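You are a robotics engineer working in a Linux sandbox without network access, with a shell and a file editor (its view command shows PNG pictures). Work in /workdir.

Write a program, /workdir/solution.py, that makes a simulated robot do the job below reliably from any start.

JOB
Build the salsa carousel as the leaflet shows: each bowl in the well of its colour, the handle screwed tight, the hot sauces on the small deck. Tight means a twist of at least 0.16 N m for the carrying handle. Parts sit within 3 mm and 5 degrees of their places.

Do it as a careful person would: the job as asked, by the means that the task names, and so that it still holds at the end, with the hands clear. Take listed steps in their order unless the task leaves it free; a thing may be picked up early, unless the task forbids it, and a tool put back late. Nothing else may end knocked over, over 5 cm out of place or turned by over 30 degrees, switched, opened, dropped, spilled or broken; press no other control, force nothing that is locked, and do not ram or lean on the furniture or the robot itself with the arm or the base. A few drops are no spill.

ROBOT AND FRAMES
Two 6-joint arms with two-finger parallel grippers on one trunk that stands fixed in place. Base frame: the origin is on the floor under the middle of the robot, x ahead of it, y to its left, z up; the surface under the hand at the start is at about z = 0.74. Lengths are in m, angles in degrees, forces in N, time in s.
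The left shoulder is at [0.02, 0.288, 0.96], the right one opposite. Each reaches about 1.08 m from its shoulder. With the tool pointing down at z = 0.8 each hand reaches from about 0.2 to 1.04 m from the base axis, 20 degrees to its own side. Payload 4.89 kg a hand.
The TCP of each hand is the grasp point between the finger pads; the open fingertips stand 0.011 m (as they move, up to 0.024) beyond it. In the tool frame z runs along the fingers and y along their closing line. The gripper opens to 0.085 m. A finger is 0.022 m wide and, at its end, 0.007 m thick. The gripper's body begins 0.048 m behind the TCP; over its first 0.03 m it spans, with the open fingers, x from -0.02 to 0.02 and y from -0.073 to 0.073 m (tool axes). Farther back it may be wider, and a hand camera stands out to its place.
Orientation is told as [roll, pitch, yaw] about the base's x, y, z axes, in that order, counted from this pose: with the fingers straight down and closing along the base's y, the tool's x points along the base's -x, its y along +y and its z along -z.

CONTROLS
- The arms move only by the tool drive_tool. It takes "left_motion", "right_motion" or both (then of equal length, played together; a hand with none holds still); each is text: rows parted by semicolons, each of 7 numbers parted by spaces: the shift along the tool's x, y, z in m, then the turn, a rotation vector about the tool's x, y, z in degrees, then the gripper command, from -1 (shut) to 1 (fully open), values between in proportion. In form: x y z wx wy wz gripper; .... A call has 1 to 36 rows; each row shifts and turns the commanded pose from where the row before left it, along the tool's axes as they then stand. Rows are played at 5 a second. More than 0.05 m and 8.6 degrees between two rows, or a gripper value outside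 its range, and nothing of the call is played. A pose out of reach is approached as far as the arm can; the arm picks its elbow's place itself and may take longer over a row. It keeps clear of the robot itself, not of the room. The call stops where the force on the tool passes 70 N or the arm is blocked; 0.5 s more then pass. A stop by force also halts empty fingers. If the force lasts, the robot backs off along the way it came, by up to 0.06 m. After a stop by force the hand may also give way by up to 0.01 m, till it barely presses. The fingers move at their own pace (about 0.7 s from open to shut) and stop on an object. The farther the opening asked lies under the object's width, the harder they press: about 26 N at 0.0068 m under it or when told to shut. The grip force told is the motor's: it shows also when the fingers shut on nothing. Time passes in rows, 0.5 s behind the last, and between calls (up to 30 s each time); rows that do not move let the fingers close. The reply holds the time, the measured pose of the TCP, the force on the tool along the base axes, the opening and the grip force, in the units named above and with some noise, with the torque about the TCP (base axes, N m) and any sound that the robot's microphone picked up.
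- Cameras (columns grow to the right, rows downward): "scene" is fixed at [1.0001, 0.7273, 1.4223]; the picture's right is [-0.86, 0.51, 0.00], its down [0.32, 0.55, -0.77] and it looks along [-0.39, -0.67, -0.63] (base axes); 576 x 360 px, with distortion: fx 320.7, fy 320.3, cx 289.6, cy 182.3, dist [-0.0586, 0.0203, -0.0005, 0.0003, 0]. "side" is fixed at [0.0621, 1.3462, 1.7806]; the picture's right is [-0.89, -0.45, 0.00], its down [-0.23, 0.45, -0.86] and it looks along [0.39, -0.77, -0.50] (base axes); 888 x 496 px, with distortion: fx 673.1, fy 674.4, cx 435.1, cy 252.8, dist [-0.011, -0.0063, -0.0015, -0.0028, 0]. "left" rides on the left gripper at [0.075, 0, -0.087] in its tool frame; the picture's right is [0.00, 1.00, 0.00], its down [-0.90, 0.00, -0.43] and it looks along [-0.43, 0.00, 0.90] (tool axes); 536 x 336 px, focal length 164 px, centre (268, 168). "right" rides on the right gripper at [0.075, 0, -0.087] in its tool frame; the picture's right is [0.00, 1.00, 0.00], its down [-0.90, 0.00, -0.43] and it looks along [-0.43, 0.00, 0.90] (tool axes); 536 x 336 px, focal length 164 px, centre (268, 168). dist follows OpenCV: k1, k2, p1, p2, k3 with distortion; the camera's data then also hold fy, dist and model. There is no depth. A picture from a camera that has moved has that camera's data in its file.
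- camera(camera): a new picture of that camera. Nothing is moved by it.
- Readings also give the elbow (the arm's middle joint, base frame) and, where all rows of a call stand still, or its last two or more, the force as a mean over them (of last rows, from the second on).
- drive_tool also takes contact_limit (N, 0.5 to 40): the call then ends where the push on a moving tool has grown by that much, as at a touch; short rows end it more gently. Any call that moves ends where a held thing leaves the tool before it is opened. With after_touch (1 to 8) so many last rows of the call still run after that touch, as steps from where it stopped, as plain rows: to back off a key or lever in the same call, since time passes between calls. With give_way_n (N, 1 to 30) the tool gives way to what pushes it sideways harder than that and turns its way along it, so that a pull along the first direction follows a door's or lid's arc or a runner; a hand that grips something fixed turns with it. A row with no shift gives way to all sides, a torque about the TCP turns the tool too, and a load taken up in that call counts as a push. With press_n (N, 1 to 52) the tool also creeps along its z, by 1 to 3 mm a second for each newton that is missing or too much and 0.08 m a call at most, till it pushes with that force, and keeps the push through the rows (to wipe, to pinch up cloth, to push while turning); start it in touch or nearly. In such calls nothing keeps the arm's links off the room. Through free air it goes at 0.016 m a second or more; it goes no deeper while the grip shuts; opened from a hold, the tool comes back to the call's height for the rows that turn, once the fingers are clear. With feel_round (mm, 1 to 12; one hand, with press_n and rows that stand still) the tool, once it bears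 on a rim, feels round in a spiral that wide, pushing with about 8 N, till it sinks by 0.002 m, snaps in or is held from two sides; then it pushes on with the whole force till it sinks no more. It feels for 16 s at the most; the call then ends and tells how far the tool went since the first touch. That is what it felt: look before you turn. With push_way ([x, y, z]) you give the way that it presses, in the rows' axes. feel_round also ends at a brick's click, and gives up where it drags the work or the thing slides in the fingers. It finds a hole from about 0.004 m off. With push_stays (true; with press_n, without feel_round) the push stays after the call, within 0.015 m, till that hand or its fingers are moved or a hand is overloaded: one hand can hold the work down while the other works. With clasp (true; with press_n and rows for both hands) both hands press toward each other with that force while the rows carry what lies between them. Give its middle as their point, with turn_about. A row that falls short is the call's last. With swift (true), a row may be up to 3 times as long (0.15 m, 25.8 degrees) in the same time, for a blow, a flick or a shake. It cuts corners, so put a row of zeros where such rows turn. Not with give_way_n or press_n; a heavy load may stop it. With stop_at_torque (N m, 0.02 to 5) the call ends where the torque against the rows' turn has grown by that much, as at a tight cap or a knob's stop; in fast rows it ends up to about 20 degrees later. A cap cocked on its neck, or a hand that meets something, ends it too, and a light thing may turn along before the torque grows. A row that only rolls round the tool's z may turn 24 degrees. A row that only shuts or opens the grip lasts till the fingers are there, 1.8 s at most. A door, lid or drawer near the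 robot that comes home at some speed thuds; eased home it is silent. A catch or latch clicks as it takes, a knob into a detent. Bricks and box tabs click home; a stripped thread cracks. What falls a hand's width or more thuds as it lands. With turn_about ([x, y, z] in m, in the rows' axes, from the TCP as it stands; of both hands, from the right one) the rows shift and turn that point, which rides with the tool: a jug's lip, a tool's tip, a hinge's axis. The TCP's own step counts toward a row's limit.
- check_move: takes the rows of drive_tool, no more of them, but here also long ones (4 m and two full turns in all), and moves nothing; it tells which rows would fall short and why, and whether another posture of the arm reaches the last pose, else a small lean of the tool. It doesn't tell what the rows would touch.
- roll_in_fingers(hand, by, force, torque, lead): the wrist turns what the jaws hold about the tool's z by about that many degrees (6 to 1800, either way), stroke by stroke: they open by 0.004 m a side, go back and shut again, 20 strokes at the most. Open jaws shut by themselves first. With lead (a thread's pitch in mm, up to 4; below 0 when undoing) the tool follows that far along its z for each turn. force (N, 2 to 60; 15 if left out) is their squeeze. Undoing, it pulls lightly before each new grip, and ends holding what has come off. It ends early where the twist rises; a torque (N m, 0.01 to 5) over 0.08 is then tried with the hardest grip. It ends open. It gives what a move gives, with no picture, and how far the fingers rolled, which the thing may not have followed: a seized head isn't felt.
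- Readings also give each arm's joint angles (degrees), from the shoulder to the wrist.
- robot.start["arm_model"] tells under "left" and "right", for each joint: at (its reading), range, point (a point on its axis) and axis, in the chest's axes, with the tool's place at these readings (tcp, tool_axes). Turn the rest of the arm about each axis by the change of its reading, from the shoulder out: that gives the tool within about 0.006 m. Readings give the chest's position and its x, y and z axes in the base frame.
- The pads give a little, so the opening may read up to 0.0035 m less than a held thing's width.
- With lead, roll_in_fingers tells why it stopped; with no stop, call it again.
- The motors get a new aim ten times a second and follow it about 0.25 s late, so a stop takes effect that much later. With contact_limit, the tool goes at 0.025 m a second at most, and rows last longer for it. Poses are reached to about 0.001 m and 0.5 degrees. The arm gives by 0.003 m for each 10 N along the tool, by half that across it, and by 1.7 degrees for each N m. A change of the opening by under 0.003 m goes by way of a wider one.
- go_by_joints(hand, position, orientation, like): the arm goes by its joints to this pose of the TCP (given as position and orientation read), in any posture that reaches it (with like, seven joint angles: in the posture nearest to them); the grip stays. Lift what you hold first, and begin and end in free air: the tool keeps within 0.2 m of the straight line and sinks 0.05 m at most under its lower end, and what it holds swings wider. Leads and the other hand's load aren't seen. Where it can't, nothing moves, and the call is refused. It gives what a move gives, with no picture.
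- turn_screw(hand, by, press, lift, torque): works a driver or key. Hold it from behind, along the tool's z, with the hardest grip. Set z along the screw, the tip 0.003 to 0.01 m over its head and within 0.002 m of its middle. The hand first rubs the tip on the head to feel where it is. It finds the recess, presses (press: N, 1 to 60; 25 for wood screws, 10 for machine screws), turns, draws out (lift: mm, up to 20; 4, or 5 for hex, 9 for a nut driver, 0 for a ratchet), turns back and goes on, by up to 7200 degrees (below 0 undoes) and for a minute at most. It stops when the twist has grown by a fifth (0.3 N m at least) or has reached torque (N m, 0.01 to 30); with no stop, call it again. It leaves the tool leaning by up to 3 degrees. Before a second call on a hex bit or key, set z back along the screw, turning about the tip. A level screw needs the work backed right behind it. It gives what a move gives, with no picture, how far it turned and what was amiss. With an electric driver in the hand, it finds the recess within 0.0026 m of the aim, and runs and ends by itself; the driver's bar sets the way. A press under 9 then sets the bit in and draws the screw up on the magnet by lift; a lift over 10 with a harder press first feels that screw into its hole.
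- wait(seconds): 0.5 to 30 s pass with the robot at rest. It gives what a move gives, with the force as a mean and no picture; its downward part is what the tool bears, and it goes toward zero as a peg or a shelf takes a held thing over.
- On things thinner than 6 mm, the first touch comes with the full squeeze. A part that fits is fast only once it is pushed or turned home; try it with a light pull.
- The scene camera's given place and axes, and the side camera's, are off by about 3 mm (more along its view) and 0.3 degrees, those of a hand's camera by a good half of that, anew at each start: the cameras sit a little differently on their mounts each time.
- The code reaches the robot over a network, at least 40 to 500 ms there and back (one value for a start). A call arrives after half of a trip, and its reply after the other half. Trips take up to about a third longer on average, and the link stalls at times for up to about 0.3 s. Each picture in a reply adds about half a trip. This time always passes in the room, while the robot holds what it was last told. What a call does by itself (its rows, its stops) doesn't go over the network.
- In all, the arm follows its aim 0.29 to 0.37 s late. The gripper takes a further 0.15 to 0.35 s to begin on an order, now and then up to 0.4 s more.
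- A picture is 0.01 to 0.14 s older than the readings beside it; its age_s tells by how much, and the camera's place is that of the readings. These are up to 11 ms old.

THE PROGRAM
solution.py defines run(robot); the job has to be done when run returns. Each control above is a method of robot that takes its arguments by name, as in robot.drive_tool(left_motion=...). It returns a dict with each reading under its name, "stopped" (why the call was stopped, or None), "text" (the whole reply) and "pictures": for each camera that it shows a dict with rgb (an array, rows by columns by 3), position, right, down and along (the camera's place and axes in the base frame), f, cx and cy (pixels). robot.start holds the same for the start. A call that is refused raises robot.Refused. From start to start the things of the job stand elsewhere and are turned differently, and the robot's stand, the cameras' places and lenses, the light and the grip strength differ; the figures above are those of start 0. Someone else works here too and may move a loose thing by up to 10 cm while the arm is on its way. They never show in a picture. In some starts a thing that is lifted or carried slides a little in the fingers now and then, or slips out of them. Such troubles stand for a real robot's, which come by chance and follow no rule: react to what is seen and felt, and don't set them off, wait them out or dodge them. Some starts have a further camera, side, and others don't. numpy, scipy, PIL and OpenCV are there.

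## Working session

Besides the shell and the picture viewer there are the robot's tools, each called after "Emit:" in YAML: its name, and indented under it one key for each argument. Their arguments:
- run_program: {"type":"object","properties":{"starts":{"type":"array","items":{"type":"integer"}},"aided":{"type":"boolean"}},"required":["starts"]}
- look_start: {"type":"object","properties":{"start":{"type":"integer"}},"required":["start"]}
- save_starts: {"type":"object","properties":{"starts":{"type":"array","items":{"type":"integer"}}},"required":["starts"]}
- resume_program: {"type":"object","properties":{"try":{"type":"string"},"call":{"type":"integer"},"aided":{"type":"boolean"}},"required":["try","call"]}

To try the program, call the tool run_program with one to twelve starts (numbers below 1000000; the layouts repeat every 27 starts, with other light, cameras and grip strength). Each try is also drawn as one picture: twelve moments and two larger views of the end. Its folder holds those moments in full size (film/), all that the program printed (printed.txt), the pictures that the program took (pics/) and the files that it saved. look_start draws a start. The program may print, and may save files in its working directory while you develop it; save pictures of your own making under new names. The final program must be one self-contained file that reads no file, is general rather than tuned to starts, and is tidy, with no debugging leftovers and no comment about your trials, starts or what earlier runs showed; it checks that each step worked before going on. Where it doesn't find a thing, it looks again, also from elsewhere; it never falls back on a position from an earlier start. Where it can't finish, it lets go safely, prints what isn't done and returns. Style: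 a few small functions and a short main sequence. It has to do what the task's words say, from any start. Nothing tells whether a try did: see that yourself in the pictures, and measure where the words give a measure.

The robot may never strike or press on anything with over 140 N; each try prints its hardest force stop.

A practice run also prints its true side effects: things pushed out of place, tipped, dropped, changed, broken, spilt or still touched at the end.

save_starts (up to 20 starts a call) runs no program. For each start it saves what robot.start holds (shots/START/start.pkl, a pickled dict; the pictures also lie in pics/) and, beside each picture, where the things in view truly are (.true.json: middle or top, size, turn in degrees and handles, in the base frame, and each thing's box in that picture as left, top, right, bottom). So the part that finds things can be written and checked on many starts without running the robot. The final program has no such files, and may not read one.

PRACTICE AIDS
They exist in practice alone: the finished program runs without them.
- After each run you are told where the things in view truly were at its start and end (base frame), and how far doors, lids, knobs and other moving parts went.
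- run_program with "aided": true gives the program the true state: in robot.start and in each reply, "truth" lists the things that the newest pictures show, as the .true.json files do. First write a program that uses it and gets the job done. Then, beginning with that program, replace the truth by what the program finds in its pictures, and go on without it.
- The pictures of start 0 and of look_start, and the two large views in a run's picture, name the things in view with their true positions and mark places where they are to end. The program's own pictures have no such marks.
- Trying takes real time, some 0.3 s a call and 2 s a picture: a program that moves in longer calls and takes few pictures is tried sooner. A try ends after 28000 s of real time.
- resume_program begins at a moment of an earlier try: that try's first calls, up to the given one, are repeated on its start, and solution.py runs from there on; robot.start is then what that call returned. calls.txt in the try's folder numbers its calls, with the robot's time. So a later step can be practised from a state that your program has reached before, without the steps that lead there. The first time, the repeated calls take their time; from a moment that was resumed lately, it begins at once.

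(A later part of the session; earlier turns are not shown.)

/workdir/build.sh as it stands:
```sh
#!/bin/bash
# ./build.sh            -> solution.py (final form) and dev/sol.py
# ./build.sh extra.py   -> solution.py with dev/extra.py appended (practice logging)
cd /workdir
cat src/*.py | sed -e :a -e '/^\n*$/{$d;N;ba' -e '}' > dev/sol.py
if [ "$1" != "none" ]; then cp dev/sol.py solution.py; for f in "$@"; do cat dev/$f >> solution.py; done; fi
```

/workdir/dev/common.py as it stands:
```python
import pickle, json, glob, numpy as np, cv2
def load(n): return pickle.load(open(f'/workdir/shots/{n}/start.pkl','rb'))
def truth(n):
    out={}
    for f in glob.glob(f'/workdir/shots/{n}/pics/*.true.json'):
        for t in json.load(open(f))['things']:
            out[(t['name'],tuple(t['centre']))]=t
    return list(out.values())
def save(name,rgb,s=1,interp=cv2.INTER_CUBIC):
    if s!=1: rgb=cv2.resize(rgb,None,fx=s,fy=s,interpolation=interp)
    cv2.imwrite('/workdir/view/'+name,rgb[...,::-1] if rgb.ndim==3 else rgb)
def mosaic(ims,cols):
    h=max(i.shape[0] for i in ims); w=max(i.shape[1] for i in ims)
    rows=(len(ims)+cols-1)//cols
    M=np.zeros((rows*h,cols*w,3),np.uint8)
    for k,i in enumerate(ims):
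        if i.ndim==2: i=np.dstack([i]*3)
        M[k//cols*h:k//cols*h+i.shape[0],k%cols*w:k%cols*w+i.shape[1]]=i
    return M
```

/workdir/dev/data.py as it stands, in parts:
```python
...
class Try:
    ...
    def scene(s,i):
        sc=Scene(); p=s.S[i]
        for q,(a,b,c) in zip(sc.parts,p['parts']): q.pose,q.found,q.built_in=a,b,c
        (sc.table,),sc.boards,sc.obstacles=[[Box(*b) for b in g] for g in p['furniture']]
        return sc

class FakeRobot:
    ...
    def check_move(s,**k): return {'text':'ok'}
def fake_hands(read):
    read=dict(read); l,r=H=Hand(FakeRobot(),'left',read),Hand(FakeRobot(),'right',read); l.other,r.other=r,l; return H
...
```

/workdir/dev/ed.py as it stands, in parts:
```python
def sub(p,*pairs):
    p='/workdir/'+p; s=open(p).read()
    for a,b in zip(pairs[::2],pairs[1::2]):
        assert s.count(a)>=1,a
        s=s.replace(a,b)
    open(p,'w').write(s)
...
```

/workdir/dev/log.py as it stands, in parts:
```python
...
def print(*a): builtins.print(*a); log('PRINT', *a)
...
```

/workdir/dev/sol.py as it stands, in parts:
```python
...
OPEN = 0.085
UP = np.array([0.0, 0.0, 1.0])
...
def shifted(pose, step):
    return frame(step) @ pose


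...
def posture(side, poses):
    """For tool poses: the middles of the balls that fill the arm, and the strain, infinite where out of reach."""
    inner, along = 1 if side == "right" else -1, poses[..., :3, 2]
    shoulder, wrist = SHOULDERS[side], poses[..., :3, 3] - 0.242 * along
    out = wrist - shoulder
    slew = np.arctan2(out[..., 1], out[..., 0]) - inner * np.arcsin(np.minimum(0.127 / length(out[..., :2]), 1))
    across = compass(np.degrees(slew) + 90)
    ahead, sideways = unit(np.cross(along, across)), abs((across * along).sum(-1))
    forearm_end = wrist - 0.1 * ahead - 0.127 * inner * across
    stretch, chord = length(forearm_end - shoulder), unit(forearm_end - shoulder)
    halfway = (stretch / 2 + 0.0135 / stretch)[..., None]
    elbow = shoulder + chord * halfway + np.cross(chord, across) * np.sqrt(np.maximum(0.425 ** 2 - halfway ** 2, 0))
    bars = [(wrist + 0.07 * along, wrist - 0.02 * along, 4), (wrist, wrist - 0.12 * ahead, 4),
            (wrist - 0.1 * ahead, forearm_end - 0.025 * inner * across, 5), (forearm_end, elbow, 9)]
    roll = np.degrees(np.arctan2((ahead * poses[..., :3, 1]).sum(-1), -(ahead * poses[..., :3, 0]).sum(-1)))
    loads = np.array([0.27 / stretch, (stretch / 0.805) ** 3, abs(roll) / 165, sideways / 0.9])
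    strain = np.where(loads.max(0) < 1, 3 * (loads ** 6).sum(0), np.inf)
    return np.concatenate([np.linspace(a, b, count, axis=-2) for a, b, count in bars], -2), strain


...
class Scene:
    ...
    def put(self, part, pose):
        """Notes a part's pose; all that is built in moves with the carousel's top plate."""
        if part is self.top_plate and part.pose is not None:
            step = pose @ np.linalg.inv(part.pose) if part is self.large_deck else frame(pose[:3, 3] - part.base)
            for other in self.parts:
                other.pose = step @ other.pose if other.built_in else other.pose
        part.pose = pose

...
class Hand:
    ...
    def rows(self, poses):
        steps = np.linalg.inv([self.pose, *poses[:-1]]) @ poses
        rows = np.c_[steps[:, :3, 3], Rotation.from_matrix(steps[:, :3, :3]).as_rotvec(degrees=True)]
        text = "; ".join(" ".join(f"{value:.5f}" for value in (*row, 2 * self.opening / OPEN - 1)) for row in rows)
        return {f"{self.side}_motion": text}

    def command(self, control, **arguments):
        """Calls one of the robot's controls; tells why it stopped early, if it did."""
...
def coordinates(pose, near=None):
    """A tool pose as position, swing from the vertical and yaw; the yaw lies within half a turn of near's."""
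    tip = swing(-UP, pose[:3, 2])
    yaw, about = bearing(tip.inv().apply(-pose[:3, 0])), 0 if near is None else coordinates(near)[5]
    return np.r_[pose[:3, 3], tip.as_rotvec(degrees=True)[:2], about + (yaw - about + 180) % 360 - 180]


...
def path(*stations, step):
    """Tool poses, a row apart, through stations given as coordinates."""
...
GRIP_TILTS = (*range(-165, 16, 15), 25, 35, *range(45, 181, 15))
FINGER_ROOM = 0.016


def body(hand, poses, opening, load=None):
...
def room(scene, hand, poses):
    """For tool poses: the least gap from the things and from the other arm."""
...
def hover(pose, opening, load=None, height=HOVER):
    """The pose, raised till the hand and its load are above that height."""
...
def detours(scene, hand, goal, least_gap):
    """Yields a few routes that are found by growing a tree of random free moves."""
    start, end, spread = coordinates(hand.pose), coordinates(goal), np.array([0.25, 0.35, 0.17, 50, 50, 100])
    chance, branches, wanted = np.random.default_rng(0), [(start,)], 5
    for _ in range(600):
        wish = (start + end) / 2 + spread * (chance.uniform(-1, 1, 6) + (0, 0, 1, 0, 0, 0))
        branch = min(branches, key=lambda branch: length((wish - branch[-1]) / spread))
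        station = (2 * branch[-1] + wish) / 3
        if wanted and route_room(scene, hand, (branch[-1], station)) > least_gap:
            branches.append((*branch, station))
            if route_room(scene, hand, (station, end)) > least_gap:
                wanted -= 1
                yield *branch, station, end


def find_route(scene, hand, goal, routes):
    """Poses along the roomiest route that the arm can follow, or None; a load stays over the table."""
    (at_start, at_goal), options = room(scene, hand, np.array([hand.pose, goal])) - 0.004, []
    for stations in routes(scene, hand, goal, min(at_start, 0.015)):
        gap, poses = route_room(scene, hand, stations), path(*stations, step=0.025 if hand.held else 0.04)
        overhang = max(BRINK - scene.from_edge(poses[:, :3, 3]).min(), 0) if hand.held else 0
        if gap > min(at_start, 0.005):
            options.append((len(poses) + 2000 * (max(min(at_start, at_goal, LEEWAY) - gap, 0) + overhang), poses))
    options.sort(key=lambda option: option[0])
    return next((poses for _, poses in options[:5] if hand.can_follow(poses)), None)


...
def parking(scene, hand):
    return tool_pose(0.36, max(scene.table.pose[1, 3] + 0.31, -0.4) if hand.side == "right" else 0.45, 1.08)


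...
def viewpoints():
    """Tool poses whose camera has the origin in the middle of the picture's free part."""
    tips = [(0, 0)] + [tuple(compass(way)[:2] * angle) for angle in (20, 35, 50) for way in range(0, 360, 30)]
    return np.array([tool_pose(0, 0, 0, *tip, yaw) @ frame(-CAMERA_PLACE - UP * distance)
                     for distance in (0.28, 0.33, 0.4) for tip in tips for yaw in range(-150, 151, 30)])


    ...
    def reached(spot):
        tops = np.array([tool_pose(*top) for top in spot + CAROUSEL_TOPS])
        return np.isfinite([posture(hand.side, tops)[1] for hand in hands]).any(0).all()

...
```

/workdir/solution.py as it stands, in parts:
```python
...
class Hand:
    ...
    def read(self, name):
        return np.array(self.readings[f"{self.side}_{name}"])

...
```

```bash
cd /workdir && cut -c1-170 runs/021_start1007/calls.txt | awk 'NR>=160 && NR<=240' | tr '\n' ';'; ls runs/021_start1007/pics | tail -12; for f in $(ls runs/021_start1007/pics/*.json | tail -4); do echo $f; head -c 600 $f; echo; done; cat dev/dry.py | head -80; grep -h "check {" runs/020*/log.txt | grep short | head -3 | cut -c1-900
```

```text
160 231.8 s check_move;161 234.3 s drive_tool;162 234.4 s camera;163 240.6 s drive_tool;164 240.6 s camera;165 241.7 s drive_tool;166 243.8 s drive_tool;167 246.0 s drive_tool;168 247.7 s drive_tool;169 249.1 s drive_tool;170 249.7 s check_move;171 254.3 s drive_tool;172 254.7 s check_move;173 258.3 s drive_tool;174 258.3 s camera;175 258.8 s check_move;176 266.8 s drive_tool;177 268.3 s drive_tool;178 268.3 s camera;179 268.4 s camera;180 268.8 s check_move;181 269.7 s drive_tool;182 271.7 s drive_tool;183 272.6 s drive_tool;184 273.5 s drive_tool;185 274.9 s drive_tool;186 276.0 s drive_tool;187 277.4 s drive_tool;188 279.1 s drive_tool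;189 280.6 s drive_tool;190 280.7 s camera;191 280.8 s camera;192 281.7 s check_move;193 281.8 s check_move;194 281.8 s check_move;195 281.9 s check_move;196 281.9 s check_move;197 282.3 s check_move;198 285.2 s drive_tool;199 285.6 s check_move;200 285.7 s check_move;201 285.8 s check_move;202 285.8 s check_move;203 285.9 s check_move;204 286.9 s drive_tool;205 287.8 s drive_tool;206 288.8 s drive_tool;207 289.7 s drive_tool;208 290.4 s check_move;209 290.4 s check_move;210 290.5 s check_move;211 290.5 s check_move;212 290.6 s check_move;213 291.1 s check_move;214 291.1 s check_move;215 291.2 s check_move;216 291.2 s check_move;217 291.3 s check_move;218 292.3 s drive_tool;219 293.2 s drive_tool;220 294.2 s drive_tool;221 295.1 s drive_tool;222 295.8 s check_move;223 295.9 s check_move;224 295.9 s check_move;225 296.0 s check_move;226 296.1 s check_move;227 296.5 s check_move;228 296.6 s check_move;229 296.6 s check_move;230 296.7 s check_move;231 296.8 s check_move;232 297.8 s drive_tool;233 298.7 s drive_tool;234 299.6 s drive_tool;235 300.6 s drive_tool;236 301.3 s check_move;237 301.3 s check_move;238 301.4 s check_move;239 301.4 s check_move;240 301.5 s check_move;191_right.json
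191_right.png
202_left.json
202_left.png
207_left.json
207_left.png
208_right.json
208_right.png
219_right.json
219_right.png
220_left.json
220_left.png
runs/021_start1007/pics/207_left.json
{"position": [0.4, -0.1692, 1.0803], "right": [-0.3147, -0.8686, -0.3827], "down": [-0.8355, 0.4448, -0.3225], "along": [0.4503, 0.2183, -0.8658], "f": 164.1, "cx": 268.0, "cy": 168.0, "age_s": 0.022}
runs/021_start1007/pics/208_right.json
{"position": [0.6217, -0.1222, 0.9303], "right": [0.5036, 0.8639, 0.0057], "down": [0.6531, -0.385, 0.652], "along": [0.5655, -0.3247, -0.7582], "f": 164.1, "cx": 268.0, "cy": 168.0, "age_s": 0.024}
runs/021_start1007/pics/219_right.json
{"position": [0.6242, -0.1195, 1.0114], "right": [0.5019, 0.8647, -0.0189], "down": [0.68, -0.381, 0.6265], "along": [0.5346, -0.3272, -0.7792], "f": 164.1, "cx": 268.0, "cy": 168.0, "age_s": 0.019}
runs/021_start1007/pics/220_left.json
{"position": [0.3997, -0.1691, 1.0803], "right": [-0.316, -0.8688, -0.3813], "down": [-0.8342, 0.4459, -0.3244], "along": [0.4518, 0.2155, -0.8656], "f": 164.1, "cx": 268.0, "cy": 168.0, "age_s": 0.041}
"""Dry run of the whole planning on a surveyed scene, with a kinematic stand-in for the robot and no pictures."""
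from data import *
import sys, time
class Robot(FakeRobot):
    def drive_tool(s, **k):
        side='left' if 'left_motion' in k else 'right'; h=s.H[side=='right']; P=h.pose
        for row in k[side+'_motion'].split(';'):
            v=np.array(row.split(),float); P=P@frame(v[:3],Rotation.from_rotvec(v[3:6],degrees=True).as_matrix())
        put(h,P); w=(v[6]+1)/2*OPEN; f=0
        if w<1e-3:
            p=h.held or min(s.sc.parts,key=lambda p:length(p.middle-P[:3,3])+(p.kind is FOOT)*.03+p.built_in*.02); w=p.kind.grip[0]*MM; f=25
        s.n+=1
        return {'stopped':None,side+'_width':round(w,4),side+'_grip_force':f}
class V:
    def __init__(s,h): s.eye=outward(h.pose,CAMERA_PLACE)
Hand.picture=lambda h:V(h); Scene.measure=lambda *a,**k:True; Scene.confirm=lambda *a:None; sol.measure_load=lambda *a:None
def tr(name,show):
    f=getattr(sol,name)
    def g(*a,**k):
        out=f(*a,**k); print(show(out,*a),end='',flush=True); return out
    setattr(sol,name,g)
tr('approach',lambda h,sc,p,g:' %s%s%.0f'%(p.kind.name[:3],h.side[0].upper(),lean(h.pose,-UP)))
tr('insert',lambda o,sc,h,goal,d:'>%.0f%s'%(lean(h.pose,-UP),'' if length((goal[:3,3]-sc.foot.base)[:2])<.1 else '(aside %.0f)'%lean(goal)))
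_lb=sol.leave_brink
def lb(sc,h):
    a=sc.from_edge(h.held.middle); _lb(sc,h); b=sc.from_edge(h.held.middle)
    if a<.1: print('[%.0f-%.0f]'%(a*100,b*100),end='')
sol.leave_brink=lb
def dry(r,change=None):
    T=Try(r); i=next((i for i,s in enumerate(T.S) if s['parts'] and s['parts'][0][1]),None)
    sc=T.scene(i); sc.map_furniture(Mosaic([T.view(k) for k in range(i)])); H=fake_hands(T.S[i-1]['read'])
    R=Robot(); R.H,R.sc,R.n=H,sc,0
    for h in H: h.robot=R
    if change: change(sc)
    print(r,int(r.split('start')[1])%27,end=':'); t=time.time()
    try:
        build(sc,H)
        for h in H: park(sc,h)
        print(' OK %.0fs'%(time.time()-t)); return True
    except (Impossible,Trouble) as e: print(' FAIL',e)
Robot.roll_in_fingers=lambda s,**k:{'stopped':'rose to the torque asked for'}
if __name__=='__main__':
    seen=set()
    for d in sorted(glob.glob('/workdir/runs/%s/shots.pkl'%sys.argv[1]))[::-1]:
        r=d.split('/')[3]; l=int(r.split('start')[1])%27
        if l not in seen: seen.add(l); dry(r)
 347   720   check {'stopped': None, 'text': 'left hand would fall short: row 15, 16 (row 15: the arm would meet the other arm; short by 0.007 m and 1.0 degrees; no clear posture reaches the last pose from here; it does with the tool turned by [-10.0, 0.0, -11.0] degrees about the base axes)', 'left hand would fall short': 'row 15, 16 (row 15: the arm would meet the other arm; short by 0.007 m and 1.0 degrees; no clear posture reaches the last pose from here; it does with the tool turned by [-10.0, 0.0, -11.0] degrees about the base axes)', 'pictures': {}}
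 348   720   check {'stopped': None, 'text': 'left hand would fall short: row 16 (row 16: the arm would meet the other arm; short by 0.036 m and 0.0 degrees; no clear posture reaches the last pose from here; it does with the tool turned by [-10.0, 0.0, -11.0] degrees about the base axes)', 'left hand would fall short': 'row 16 (row 16: the arm would meet the other arm; short by 0.036 m and 0.0 degrees; no clear posture reaches the last pose from here; it does with the tool turned by [-10.0, 0.0, -11.0] degrees about the base axes)', 'pictures': {}}
 349   720   check {'stopped': None, 'text': 'left hand would fall short: row 16, 17 (row 16: the arm would meet the other arm; short by 0.004 m and 0.0 degrees; no clear posture reaches the last pose from here; it does with the tool turned by [-10.0, 0.0, -11.0] degrees about the base axes)', 'left hand would fall short': 'row 16, 17 (row 16: the arm would meet the other arm; short by 0.004 m and 0.0 degrees; no clear posture reaches the last pose from here; it does with the tool turned by [-10.0, 0.0, -11.0] degrees about the base axes)', 'pictures': {}}
```

```bash
cd /workdir && cat > dev/probe7.py <<'EOF'


def run(robot):
    readings = dict(robot.start)
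    left, right = hands = Hand(robot, "left", readings), Hand(robot, "right", readings)
    left.other, right.other = right, left
    left.command("wait", seconds=0.5)
    for k, v in readings.items():
        if k.startswith(('left_', 'right_')): print(k, v)
    print(robot.start.get('arm_model'))
    s = coordinates(left.pose); print(s)
    for name, d in dict(up=(0,0,.08,0,0,0), left=(0,.1,0,0,0,0), left3=(0,.3,0,0,0,0), fw=(.1,0,0,0,0,0), home=np.array([.36,.45,1.08,0,0,0])-s).items():
        print(name, robot.check_move(**left.rows(path(s, s + d, step=.04)))['text'])
EOF
./build.sh probe7.py
```

```text
(no output)
```

Emit:
resume_program:
  try: "021_start1007"
  call: 198

```text
start 1007: the program ran to its end; ended at 287 s after 6 calls; force stops 0; side effects: none; picture: runs/022_start1007/film.png
truly, at the start (base frame, m): carousel foot middle [0.773, -0.131, 0.823], turned 169.0 degrees; bearing ring middle [0.909, -0.448, 0.745], turned 30.0 degrees; large deck middle [0.754, 0.1, 0.768], turned 87.0 degrees; spacer tube middle [0.643, -0.324, 0.775], turned 173.0 degrees; small deck middle [0.793, -0.33, 0.767], turned -90.0 degrees; red salsa bowl middle [0.612, -0.423, 0.768], turned -79.0 degrees; green salsa bowl middle [0.602, -0.568, 0.763], turned 74.0 degrees; yellow salsa bowl middle [0.793, -0.485, 0.768], turned -41.0 degrees; blue salsa bowl middle [0.859, -0.575, 0.758], turned -67.0 degrees; hot sauce bottle middle [0.515, 0.046, 0.788], turned 11.0 degrees; hot sauce bottle middle [0.63, 0.374, 0.755], turned -178.0 degrees; hot sauce bottle middle [0.642, -0.056, 0.788], turned -82.0 degrees; carrying handle middle [0.522, -0.432, 0.788], turned 2.0 degrees; deck board middle [0.713, 0.19, 0.745], turned -90.0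 degrees; bowl board middle [0.713, -0.4, 0.75], turned -90.0 degrees
truly, at the end (base frame, m): carousel foot middle [0.773, -0.131, 0.823], turned 169.0 degrees; bearing ring middle [0.774, -0.132, 0.769], turned 30.0 degrees; large deck middle [0.773, -0.131, 0.792], turned 74.0 degrees; spacer tube middle [0.643, -0.324, 0.775], turned 173.0 degrees; small deck middle [0.793, -0.33, 0.767], turned -90.0 degrees; red salsa bowl middle [0.612, -0.423, 0.768], turned -79.0 degrees; green salsa bowl middle [0.602, -0.568, 0.763], turned 74.0 degrees; yellow salsa bowl middle [0.793, -0.485, 0.768], turned -41.0 degrees; blue salsa bowl middle [0.706, -0.169, 0.8], turned -22.0 degrees; hot sauce bottle middle [0.515, 0.046, 0.788], turned 11.0 degrees; hot sauce bottle middle [0.63, 0.374, 0.755], turned -178.0 degrees; hot sauce bottle middle [0.642, -0.056, 0.788], turned -82.0 degrees; carrying handle middle [0.522, -0.432, 0.788], turned 2.0 degrees
[58.7, 26.5, 0.0, 105.7, 163.9, 131.0, -163.1]
left_elbow [0.1513, 0.2572, 1.3393]
right_position [0.3593, -0.3993, 1.0774]
right_orientation [-0.1, -0.3, 0.0]
right_ft_force [0.2, -0.2, -0.5]
right_ft_torque [0.03, 0.02, -0.01]
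right_width 0.0849
right_grip_force 0.0
right_joint angles [-22.7, -32.0, 0.0, 122.2, 90.5, 89.9, -22.6]
right_elbow [-0.1469, -0.328, 1.3202]
left_mean force [0.31, -0.05, 0.05]
right_mean force [0.23, -0.28, -0.08]
{'left': {'at': [28.07, 20.8, 0.0, 77.61, 98.42, 90.0, 28.07], 'range': [[-170.0, 170.0], [-95.0, 112.0], [0.0, 0.0], [2.0, 164.0], [-66.0, 273.0], [-170.0, 170.0], [-175.0, 175.0]], 'point': [[0.06, 0.42, 0.0], [-0.0049, 0.2982, 0.0], [-0.0049, 0.2982, 0.0], [0.1899, 0.3428, 0.3973], [0.5321, 0.1603, 0.3399], [0.4723, 0.0483, 0.3399], [0.5606, 0.0012, 0.24]], 'axis': [[0.0, 0.0, -1.0], [0.4705, 0.8824, 0.0], [0.0, 0.0, 0.0], [0.4705, 0.8824, 0.0], [-0.4705, -0.8824, 0.0], [0.8824, -0.4705, 0.0001], [-0.0001, 0.0001, 1.0]], 'slides': [False, False, False, False, False, False, False], 'tcp': [0.5606, 0.0012, 0.0979], 'tool_axes': [[-1.0, 0.0, -0.0001], [0.0, 1.0, -0.0001], [0.0001, -0.0001, -1.0]]}, 'right': {'at': [-34.6, -6.61, 0.0, 104.54, 98.02, 89.96, -34.58], 'range': [[-170.0, 170.0], [-95.0, 112.0], [0.0, 0.0], [2.0, 164.0], [-66.0, 273.0], [-170.0, 170.0], [-175.0, 175.0]], 'point': [[0.06, -0.42, 0.0], [0.1384, -0.3064, 0.0], [0.1384, -0.3064, 0.0], [0.0237, -0.3865, 0.4222], [0.3433, -0.607, 0.3681], [0.4154, -0.5024, 0.3681], [0.4979, -0.5593, 0.2683]], 'axis': [[0.0, 0.0, 1.0], [0.5679, 0.8231, 0.0], [0.0, 0.0, 0.0], [0.5679, 0.8231, 0.0], [-0.5679, -0.8231, 0.0], [-0.8231, 0.5679, -0.0017], [0.0017, -0.0004, -1.0]], 'slides': [False, False, False, False, False, False, False], 'tcp': [0.4981, -0.5593, 0.1262], 'tool_axes': [[-1.0, 0.0005, -0.0017], [0.0005, 1.0, -0.0004], [0.0017, -0.0004, -1.0]]}}
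[ 4.24600000e-01 -1.32000000e-01  9.74600000e-01  1.31713971e-01
 -5.00588194e+01  1.50337149e+02]
up every row is in reach
left every row is in reach
left3 left hand would fall short: row 5, 6, 7, 8 (row 5: joint 6 at its end (1 is at the shoulder); short by 0.011 m and 1.0 degrees; another posture of the arm reaches the last pose)
fw every row is in reach
home left hand would fall short: row 3, 4, 5, 6, 7, 8, 9, 10, 11, 12, 13, 14, 15, 16, 17, 18, 19, 20, 21, 22, 23, 24, 25, 26 (row 3: joint 6 at its end (1 is at the shoulder); short by 0.024 m and 6.0 degrees; another posture of the arm reaches the last pose)
```

```bash
cd /workdir && export OMP_NUM_THREADS=1 OPENBLAS_NUM_THREADS=1 && grep -n "posture(" src/*.py && cat dev/ed.py && sed -n 1,60p dev/data.py && sed -n 1,45p src/10_shapes.py
```

```text
src/20_body.py:37:def posture(side, poses):
src/50_hands.py:22:        own, arm = hand_balls(self.width), posture(self.side, self.pose)[0]
src/60_plans.py:9:    balls, links = hand_balls(opening), posture(hand.side, poses)[0]
src/60_plans.py:60:    costs += np.maximum(*(posture(hand.side, shifted(poses, UP * height))[1] for height in (0, rise)))
src/60_plans.py:132:    reached = np.isfinite(posture(hand.side, poses)[1])
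src/60_plans.py:219:    costs = posture(hand.side, poses)[1] + preference(poses) + 12 * length(eyes_of(poses) - target)
src/90_job.py:58:        return np.isfinite([posture(hand.side, tops)[1] for hand in hands]).any(0).all()
def sub(p,*pairs):
    p='/workdir/'+p; s=open(p).read()
    for a,b in zip(pairs[::2],pairs[1::2]):
        assert s.count(a)>=1,a
        s=s.replace(a,b)
    open(p,'w').write(s)
def between(p,a,b,new):
    p='/workdir/'+p; s=open(p).read(); i=s.index(a); j=s.index(b,i+1) if b else len(s)
    open(p,'w').write(s[:i]+new+s[j:])
from common import *
import sol
from sol import *
np.set_printoptions(suppress=True,precision=2,linewidth=170)
KINDS={'carousel foot':FOOT,'bearing ring':RING,'large deck':LARGE_DECK,'spacer tube':SPACER,'small deck':SMALL_DECK,'carrying handle':HANDLE,'hot sauce bottle':BOTTLE,**{c+' salsa bowl':k for c,k in BOWLS.items()}}
def tool_pose(r,side): return frame(r[side+'_position'],turn('xyz',r[side+'_orientation'])@FINGERS_DOWN)
def balls_of(r):
    out=[]
    for side in('left','right'):
        T=tool_pose(r,side); b=hand_balls(r[side+'_width'])
        out+= [np.c_[outward(T,b[:,:3]),b[:,3]],np.insert(posture(side,T)[0],3,.045,axis=1)]
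    return np.concatenate(out)
def old_views(*runs,cal=True,sel=slice(None)):
    S=sum([pickle.load(open(f'/workdir/runs/{r}/shots.pkl','rb')) for r in runs],[])
    S=[s for s in S if s['cam'] in('left','right')]
    S=S[sel]
    for s in S:
        if s['rgb'].ndim<3: s['rgb']=cv2.imdecode(s['rgb'],1)
    cams={c:Camera() for c in('left','right')}
    V=[View(s,cams[s['cam']],balls_of(s['read'])) for s in S]
    for v,s in zip(V,S): v.shot=s
    for c in cams.values(): c.table_colour=np.array([160,115,70.])
    if cal: calibrate(list(cams.values()),V,Box(next(Mosaic(V).peaks([frame(UP*TABLE)],table_pattern)),1))
    return V,cams
def true_part(t):
    k=KINDS[t['name']]
    R=turn('z',t['yaw'])
    return Part(k,frame(np.array(t['centre'])-R@UP*k.height/2,R))
def draw(view,parts,scale=3,box=None,others=(),colour=(255,0,255)):
    im=cv2.resize(view.rgb,None,fx=scale,fy=scale,interpolation=cv2.INTER_CUBIC)
    for p in parts:
        pts=outward(p.pose,edges(p,view.eye)[0]); s=view.shows(pts)&~hidden(pts,view.eye,[*parts,*others])
        for q in view.project(pts[s]): cv2.circle(im,tuple(np.int32(((q+.5)*scale-.5)*16).tolist()),16,colour,-1,cv2.LINE_AA,4)
    if box is not None:
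        c,r=box; q=(view.project(c)+.5)*scale; h=r*view.focal/max(inward(view.pose,c)[2],.03)*scale
        M=np.array([[150/h,0,150-q[0]*150/h],[0,150/h,150-q[1]*150/h]]); im=cv2.warpAffine(im,M,(300,300),flags=cv2.INTER_LINEAR)
    return im
def corner(n):
    T={t['name']:t for t in truth(n%27)}
    if 'bowl board' not in T: return np.nan,np.nan
    return T['bowl board']['centre'][0]-.21,T['bowl board']['centre'][1]-.33
def balance(cams,V):
    for c in cams.values():
        a=np.concatenate([np.float32(v.rgb[::4,::4][v.worth[::4,::4]>.3]) for v in V if v.camera is c]); a=a[(a[:,0]>1.15*a[:,1])&(a[:,1]>1.15*a[:,2])]
        c.table_colour=np.median(a[a.sum(1)>np.percentile(a.sum(1),30)],0)

class Try:
    def __init__(s,name):
        s.S=pickle.load(open(glob.glob(f'/workdir/runs/{name}/shots.pkl')[0],'rb')); s.cams={k:Camera(*v) for k,v in s.S[-1]['mounts'].items()}
    def view(s,i):
        p=dict(s.S[i]); p['rgb']=cv2.imdecode(p['rgb'],1); v=View(p,s.cams[p['cam']],balls_of(p['read'])); v.shot=p; return v
    def scene(s,i):
        sc=Scene(); p=s.S[i]
        for q,(a,b,c) in zip(sc.parts,p['parts']): q.pose,q.found,q.built_in=a,b,c
        (sc.table,),sc.boards,sc.obstacles=[[Box(*b) for b in g] for g in p['furniture']]
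        return sc

class FakeRobot:
    class Refused(Exception): pass
    def check_move(s,**k): return {'text':'ok'}
"""Builds the salsa carousel in the leaflet's order.

Every part is a solid of revolution. Its outline serves to find it in the hand cameras' pictures,
to measure how it lies in the fingers, and to keep the arms clear of it.
"""
import contextlib
import itertools
from dataclasses import dataclass, field, replace
from functools import cached_property, lru_cache, partial

import cv2
import numpy as np
from scipy.optimize import least_squares
from scipy.spatial.distance import cdist
from scipy.spatial.transform import Rotation

MM = 0.001
TABLE = 0.74
BOARD = 0.01
HOVER = TABLE + 0.185  # above all that stands on the table
BRINK = 0.16  # loads are kept this far from the table's edge where there is room
LEEWAY = 0.03  # the gap that a hand and its load keep on their way where they can
OPEN = 0.085
UP = np.array([0.0, 0.0, 1.0])
FINGERS_DOWN = np.diag([-1.0, 1.0, -1.0])
RAY_STEPS = np.cumsum(np.linspace(1.2, 8, 50)) * MM


class Trouble(Exception):
    """A step did not work, but may when tried again."""


class NoWay(Trouble):
    """No grip or route serves both where the part lies and where it is to go."""


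class Impossible(Exception):
    """The job can't be finished."""


# ---------------------------------------------------------------- poses

def frame(position=(0, 0, 0), axes=np.eye(3)):
    pose = np.eye(4)
    pose[:3, :3], pose[:3, 3] = axes, position
```

```bash
cd /workdir/dev && export OMP_NUM_THREADS=1 OPENBLAS_NUM_THREADS=1 && python3 - <<'EOF'
from ed import *
sub('src/20_body.py',
'''the middles of the balls that fill the arm, and the strain, infinite where out of reach."""''',
'''the middles of the balls that fill the arm, and the share that is used of each of its limits."""''',
'''    loads = np.array([0.27 / stretch, (stretch / 0.805) ** 3, abs(roll) / 165, sideways / 0.9])
    strain = np.where(loads.max(0) < 1, 3 * (loads ** 6).sum(0), np.inf)
    return np.concatenate([np.linspace(a, b, count, axis=-2) for a, b, count in bars], -2), strain
''',
'''    shares = np.array([0.27 / stretch, (stretch / 0.805) ** 3, abs(roll) / 165, sideways / 0.9])
    return np.concatenate([np.linspace(a, b, count, axis=-2) for a, b, count in bars], -2), shares


def strain(side, poses):
    """What it costs the arm to take each tool pose; infinite where that is out of reach."""
    shares = posture(side, poses)[1]
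    return np.where(shares.max(0) < 1, 3 * (shares ** 6).sum(0), np.inf)
''')
sub('src/60_plans.py',
'posture(hand.side, shifted(poses, UP * height))[1]','strain(hand.side, shifted(poses, UP * height))',
'''    reached = np.isfinite(posture(hand.side, poses)[1])
    return room(scene, hand, poses).min() if reached[reached.argmax():].all() else -1
''',
'''    now, on_the_way = (posture(hand.side, these)[1].max() for these in (hand.pose, poses))
    return room(scene, hand, poses).min() if on_the_way < max(now + 0.01, 1) else -1
''',
'costs = posture(hand.side, poses)[1] + preference','costs = strain(hand.side, poses) + preference',
'''FINGER_ROOM = 0.016
''','''FINGER_ROOM = 0.016
CHANCE = np.random.default_rng(0)
''',
'    chance, branches, wanted = np.random.default_rng(0), [(start,)], 5','    branches, wanted = [(start,)], 5',
'(chance.uniform','(CHANCE.uniform',
'options[:5] if','options[:8] if')
sub('src/90_job.py','posture(hand.side, tops)[1]','strain(hand.side, tops)')
EOF
cd .. && ./build.sh none && cd dev && cat > t20.py <<'EOF'
"""Can a hand always get home from the viewpoints that look_at may choose?"""
from data import *
import sys,time
from sol import tool_pose as tp
T=Try(sys.argv[1]); i=next(i for i,s in enumerate(T.S) if s['parts'] and s['parts'][0][1])
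sc=T.scene(len(T.S)-1); H=fake_hands(T.S[i-1]['read']); R=FakeRobot()
for h in H: h.robot=R; put(h,parking(sc,h))
L=H[0]
put(L,tp(.4246,-.132,.9746,.13,-50.06,150.3)); print('shares',posture('left',L.pose)[1])
def home(h):
    for r in (plain_routes,detours):
        p=find_route(sc,h,parking(sc,h),r)
        if p is not None: return r.__name__,len(p),posture(h.side,p)[1].max(1)
print(home(L)); put(L,parking(sc,L))
rng=np.random.default_rng(1); res={}
for h in H:
    P=shifted(viewpoints(),sc.foot.base+UP*.08)
    ok=np.isfinite(strain(h.side,P))&(hover(P,OPEN)[:,2,3]<P[:,2,3]+.005); P=P[ok]
    P=P[posture(h.side,P)[1].max(0)>.93]; P=P[room(sc,h,P)>.012]
    for p in P[rng.permutation(len(P))[:25]]:
        put(h,p); r=home(h); res[r and r[0]]=res.get(r and r[0],0)+1
        if not r: print(h.side,coordinates(p),posture(h.side,p)[1])
    put(h,parking(sc,h))
print(res)
EOF
time python3 t20.py 019_start170
```

```text
shares [0.54 0.23 0.98 0.73]
('plain_routes', 33, array([0.81, 0.21, 0.95, 0.71]))
{'plain_routes': 50}
real	0m11.127s
user	0m10.873s
sys	0m0.108s
```

```bash
cd /workdir/dev && export OMP_NUM_THREADS=1 OPENBLAS_NUM_THREADS=1 && nproc && (timeout 560 python3 dry.py '018*' > /tmp/d18.txt 2>&1 & timeout 560 python3 dry.py '019*' > /tmp/d19.txt 2>&1 & timeout 560 python3 dry.py '020*' > /tmp/d20.txt 2>&1 & wait); cut -c1-260 /tmp/d18.txt /tmp/d19.txt /tmp/d20.txt | sed -E 's/: .* (OK|FAIL)/ \1/'
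```

```text
1
018_start161 26 OK 40s
018_start158 23 OK 38s
018_start156 21 OK 38s
018_start155 20 OK 32s
018_start154 19 OK 26s
018_start153 18 OK 28s
018_start151 16 OK 25s
018_start142 7 OK 26s
018_start136 1 OK 26s
019_start176 14 OK 37s
019_start174 12 OK 54s
019_start173 11 OK 45s
019_start171 9: beaR35Traceback (most recent call last):
  File "/workdir/dev/dry.py", line 46, in <module>
    if l not in seen: seen.add(l); dry(r)
                                   ~~~^^^
  File "/workdir/dev/dry.py", line 37, in dry
    build(sc,H)
    ~~~~~^^^^^^
  File "/workdir/dev/sol.py", line 1609, in build
    step(bring, scene.ring, scene.on_rod(24 * MM))
    ~~~~^^^^^^^^^^^^^^^^^^^^^^^^^^^^^^^^^^^^^^^^^^
  File "/workdir/dev/sol.py", line 1515, in attempts
    if work(scene, hands, part, *details):
       ~~~~^^^^^^^^^^^^^^^^^^^^^^^^^^^^^^
  File "/workdir/dev/sol.py", line 1533, in bring
    move(scene, hands, part, place)
    ~~~~^^^^^^^^^^^^^^^^^^^^^^^^^^^
  File "/workdir/dev/sol.py", line 1468, in move
    set_down(scene, holder or pick_up(scene, hands, part, place), place)
                              ~~~~~~~^^^^^^^^^^^^^^^^^^^^^^^^^^^
  File "/workdir/dev/sol.py", line 1328, in pick_up
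    hand.set_opening(0)
    ~~~~~~~~~~~~~~~~^^^
  File "/workdir/dev/sol.py", line 965, in set_opening
    self.drive([self.pose])
    ~~~~~~~~~~^^^^^^^^^^^^^
  File "/workdir/dev/sol.py", line 936, in drive
    stopped = self.command("drive_tool", **self.rows(chunk), **options)
  File "/workdir/dev/sol.py", line 918, in command
    self.readings.update(getattr(self.robot, control)(**arguments))
                         ~~~~~~~~~~~~~~~~~~~~~~~~~~~~^^^^^^^^^^^^^
  File "/workdir/dev/dry.py", line 11, in drive_tool
    p=h.held or min(s.sc.parts,key=lambda p:length(p.middle-P[:3,3])+(p.kind is FOOT)*.03+p.built_in*.02); w=p.kind.grip[0]*MM; f=25
                ~~~^^^^^^^^^^^^^^^^^^^^^^^^^^^^^^^^^^^^^^^^^^^^^^^^^^^^^^^^^^^^^^^^^^^^^^^^^^^^^^^^^^^^^^
  File "/workdir/dev/dry.py", line 11, in <lambda>
    p=h.held or min(s.sc.parts,key=lambda p:length(p.middle-P[:3,3])+(p.kind is FOOT)*.03+p.built_in*.02); w=p.kind.grip[0]*MM; f=25
                                                   ^^^^^^^^
  File "/workdir/dev/sol.py", line 181, in middle
    return outward(self.pose, UP * self.kind.height / 2)
  File "/workdir/dev/sol.py", line 55, in outward
    origin = pose[:3, 3] if pose.ndim == 2 else pose[..., None, :3, 3]
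                            ^^^^^^^^^
AttributeError: 'NoneType' object has no attribute 'ndim'
020_start179 17 OK 40s
020_start178 16 OK 37s
020_start177 15 OK 44s
020_start175 13 OK 34s
020_start172 10 OK 27s
020_start169 7 OK 25s
020_start167 5 OK 27s
020_start164 2 OK 27s
020_start163 1 OK 26s
```

```bash
cd /workdir && ./build.sh && cp solution.py dev/final_v2.py && md5sum solution.py && awk 'length>120' solution.py | wc -l && python3 -c "import ast;ast.parse(open('solution.py').read())" && tail -5 solution.py
```

```text
06a223cce846894628d6523cc39d243a  solution.py
0
        print(f"Stopped, as {reason}. Not done: {', '.join(left_over) or 'the last check'}.")
        recover(scene, hands)
    for hand in hands if scene.table else ():
        with contextlib.suppress(Trouble):
            park(scene, hand)
```

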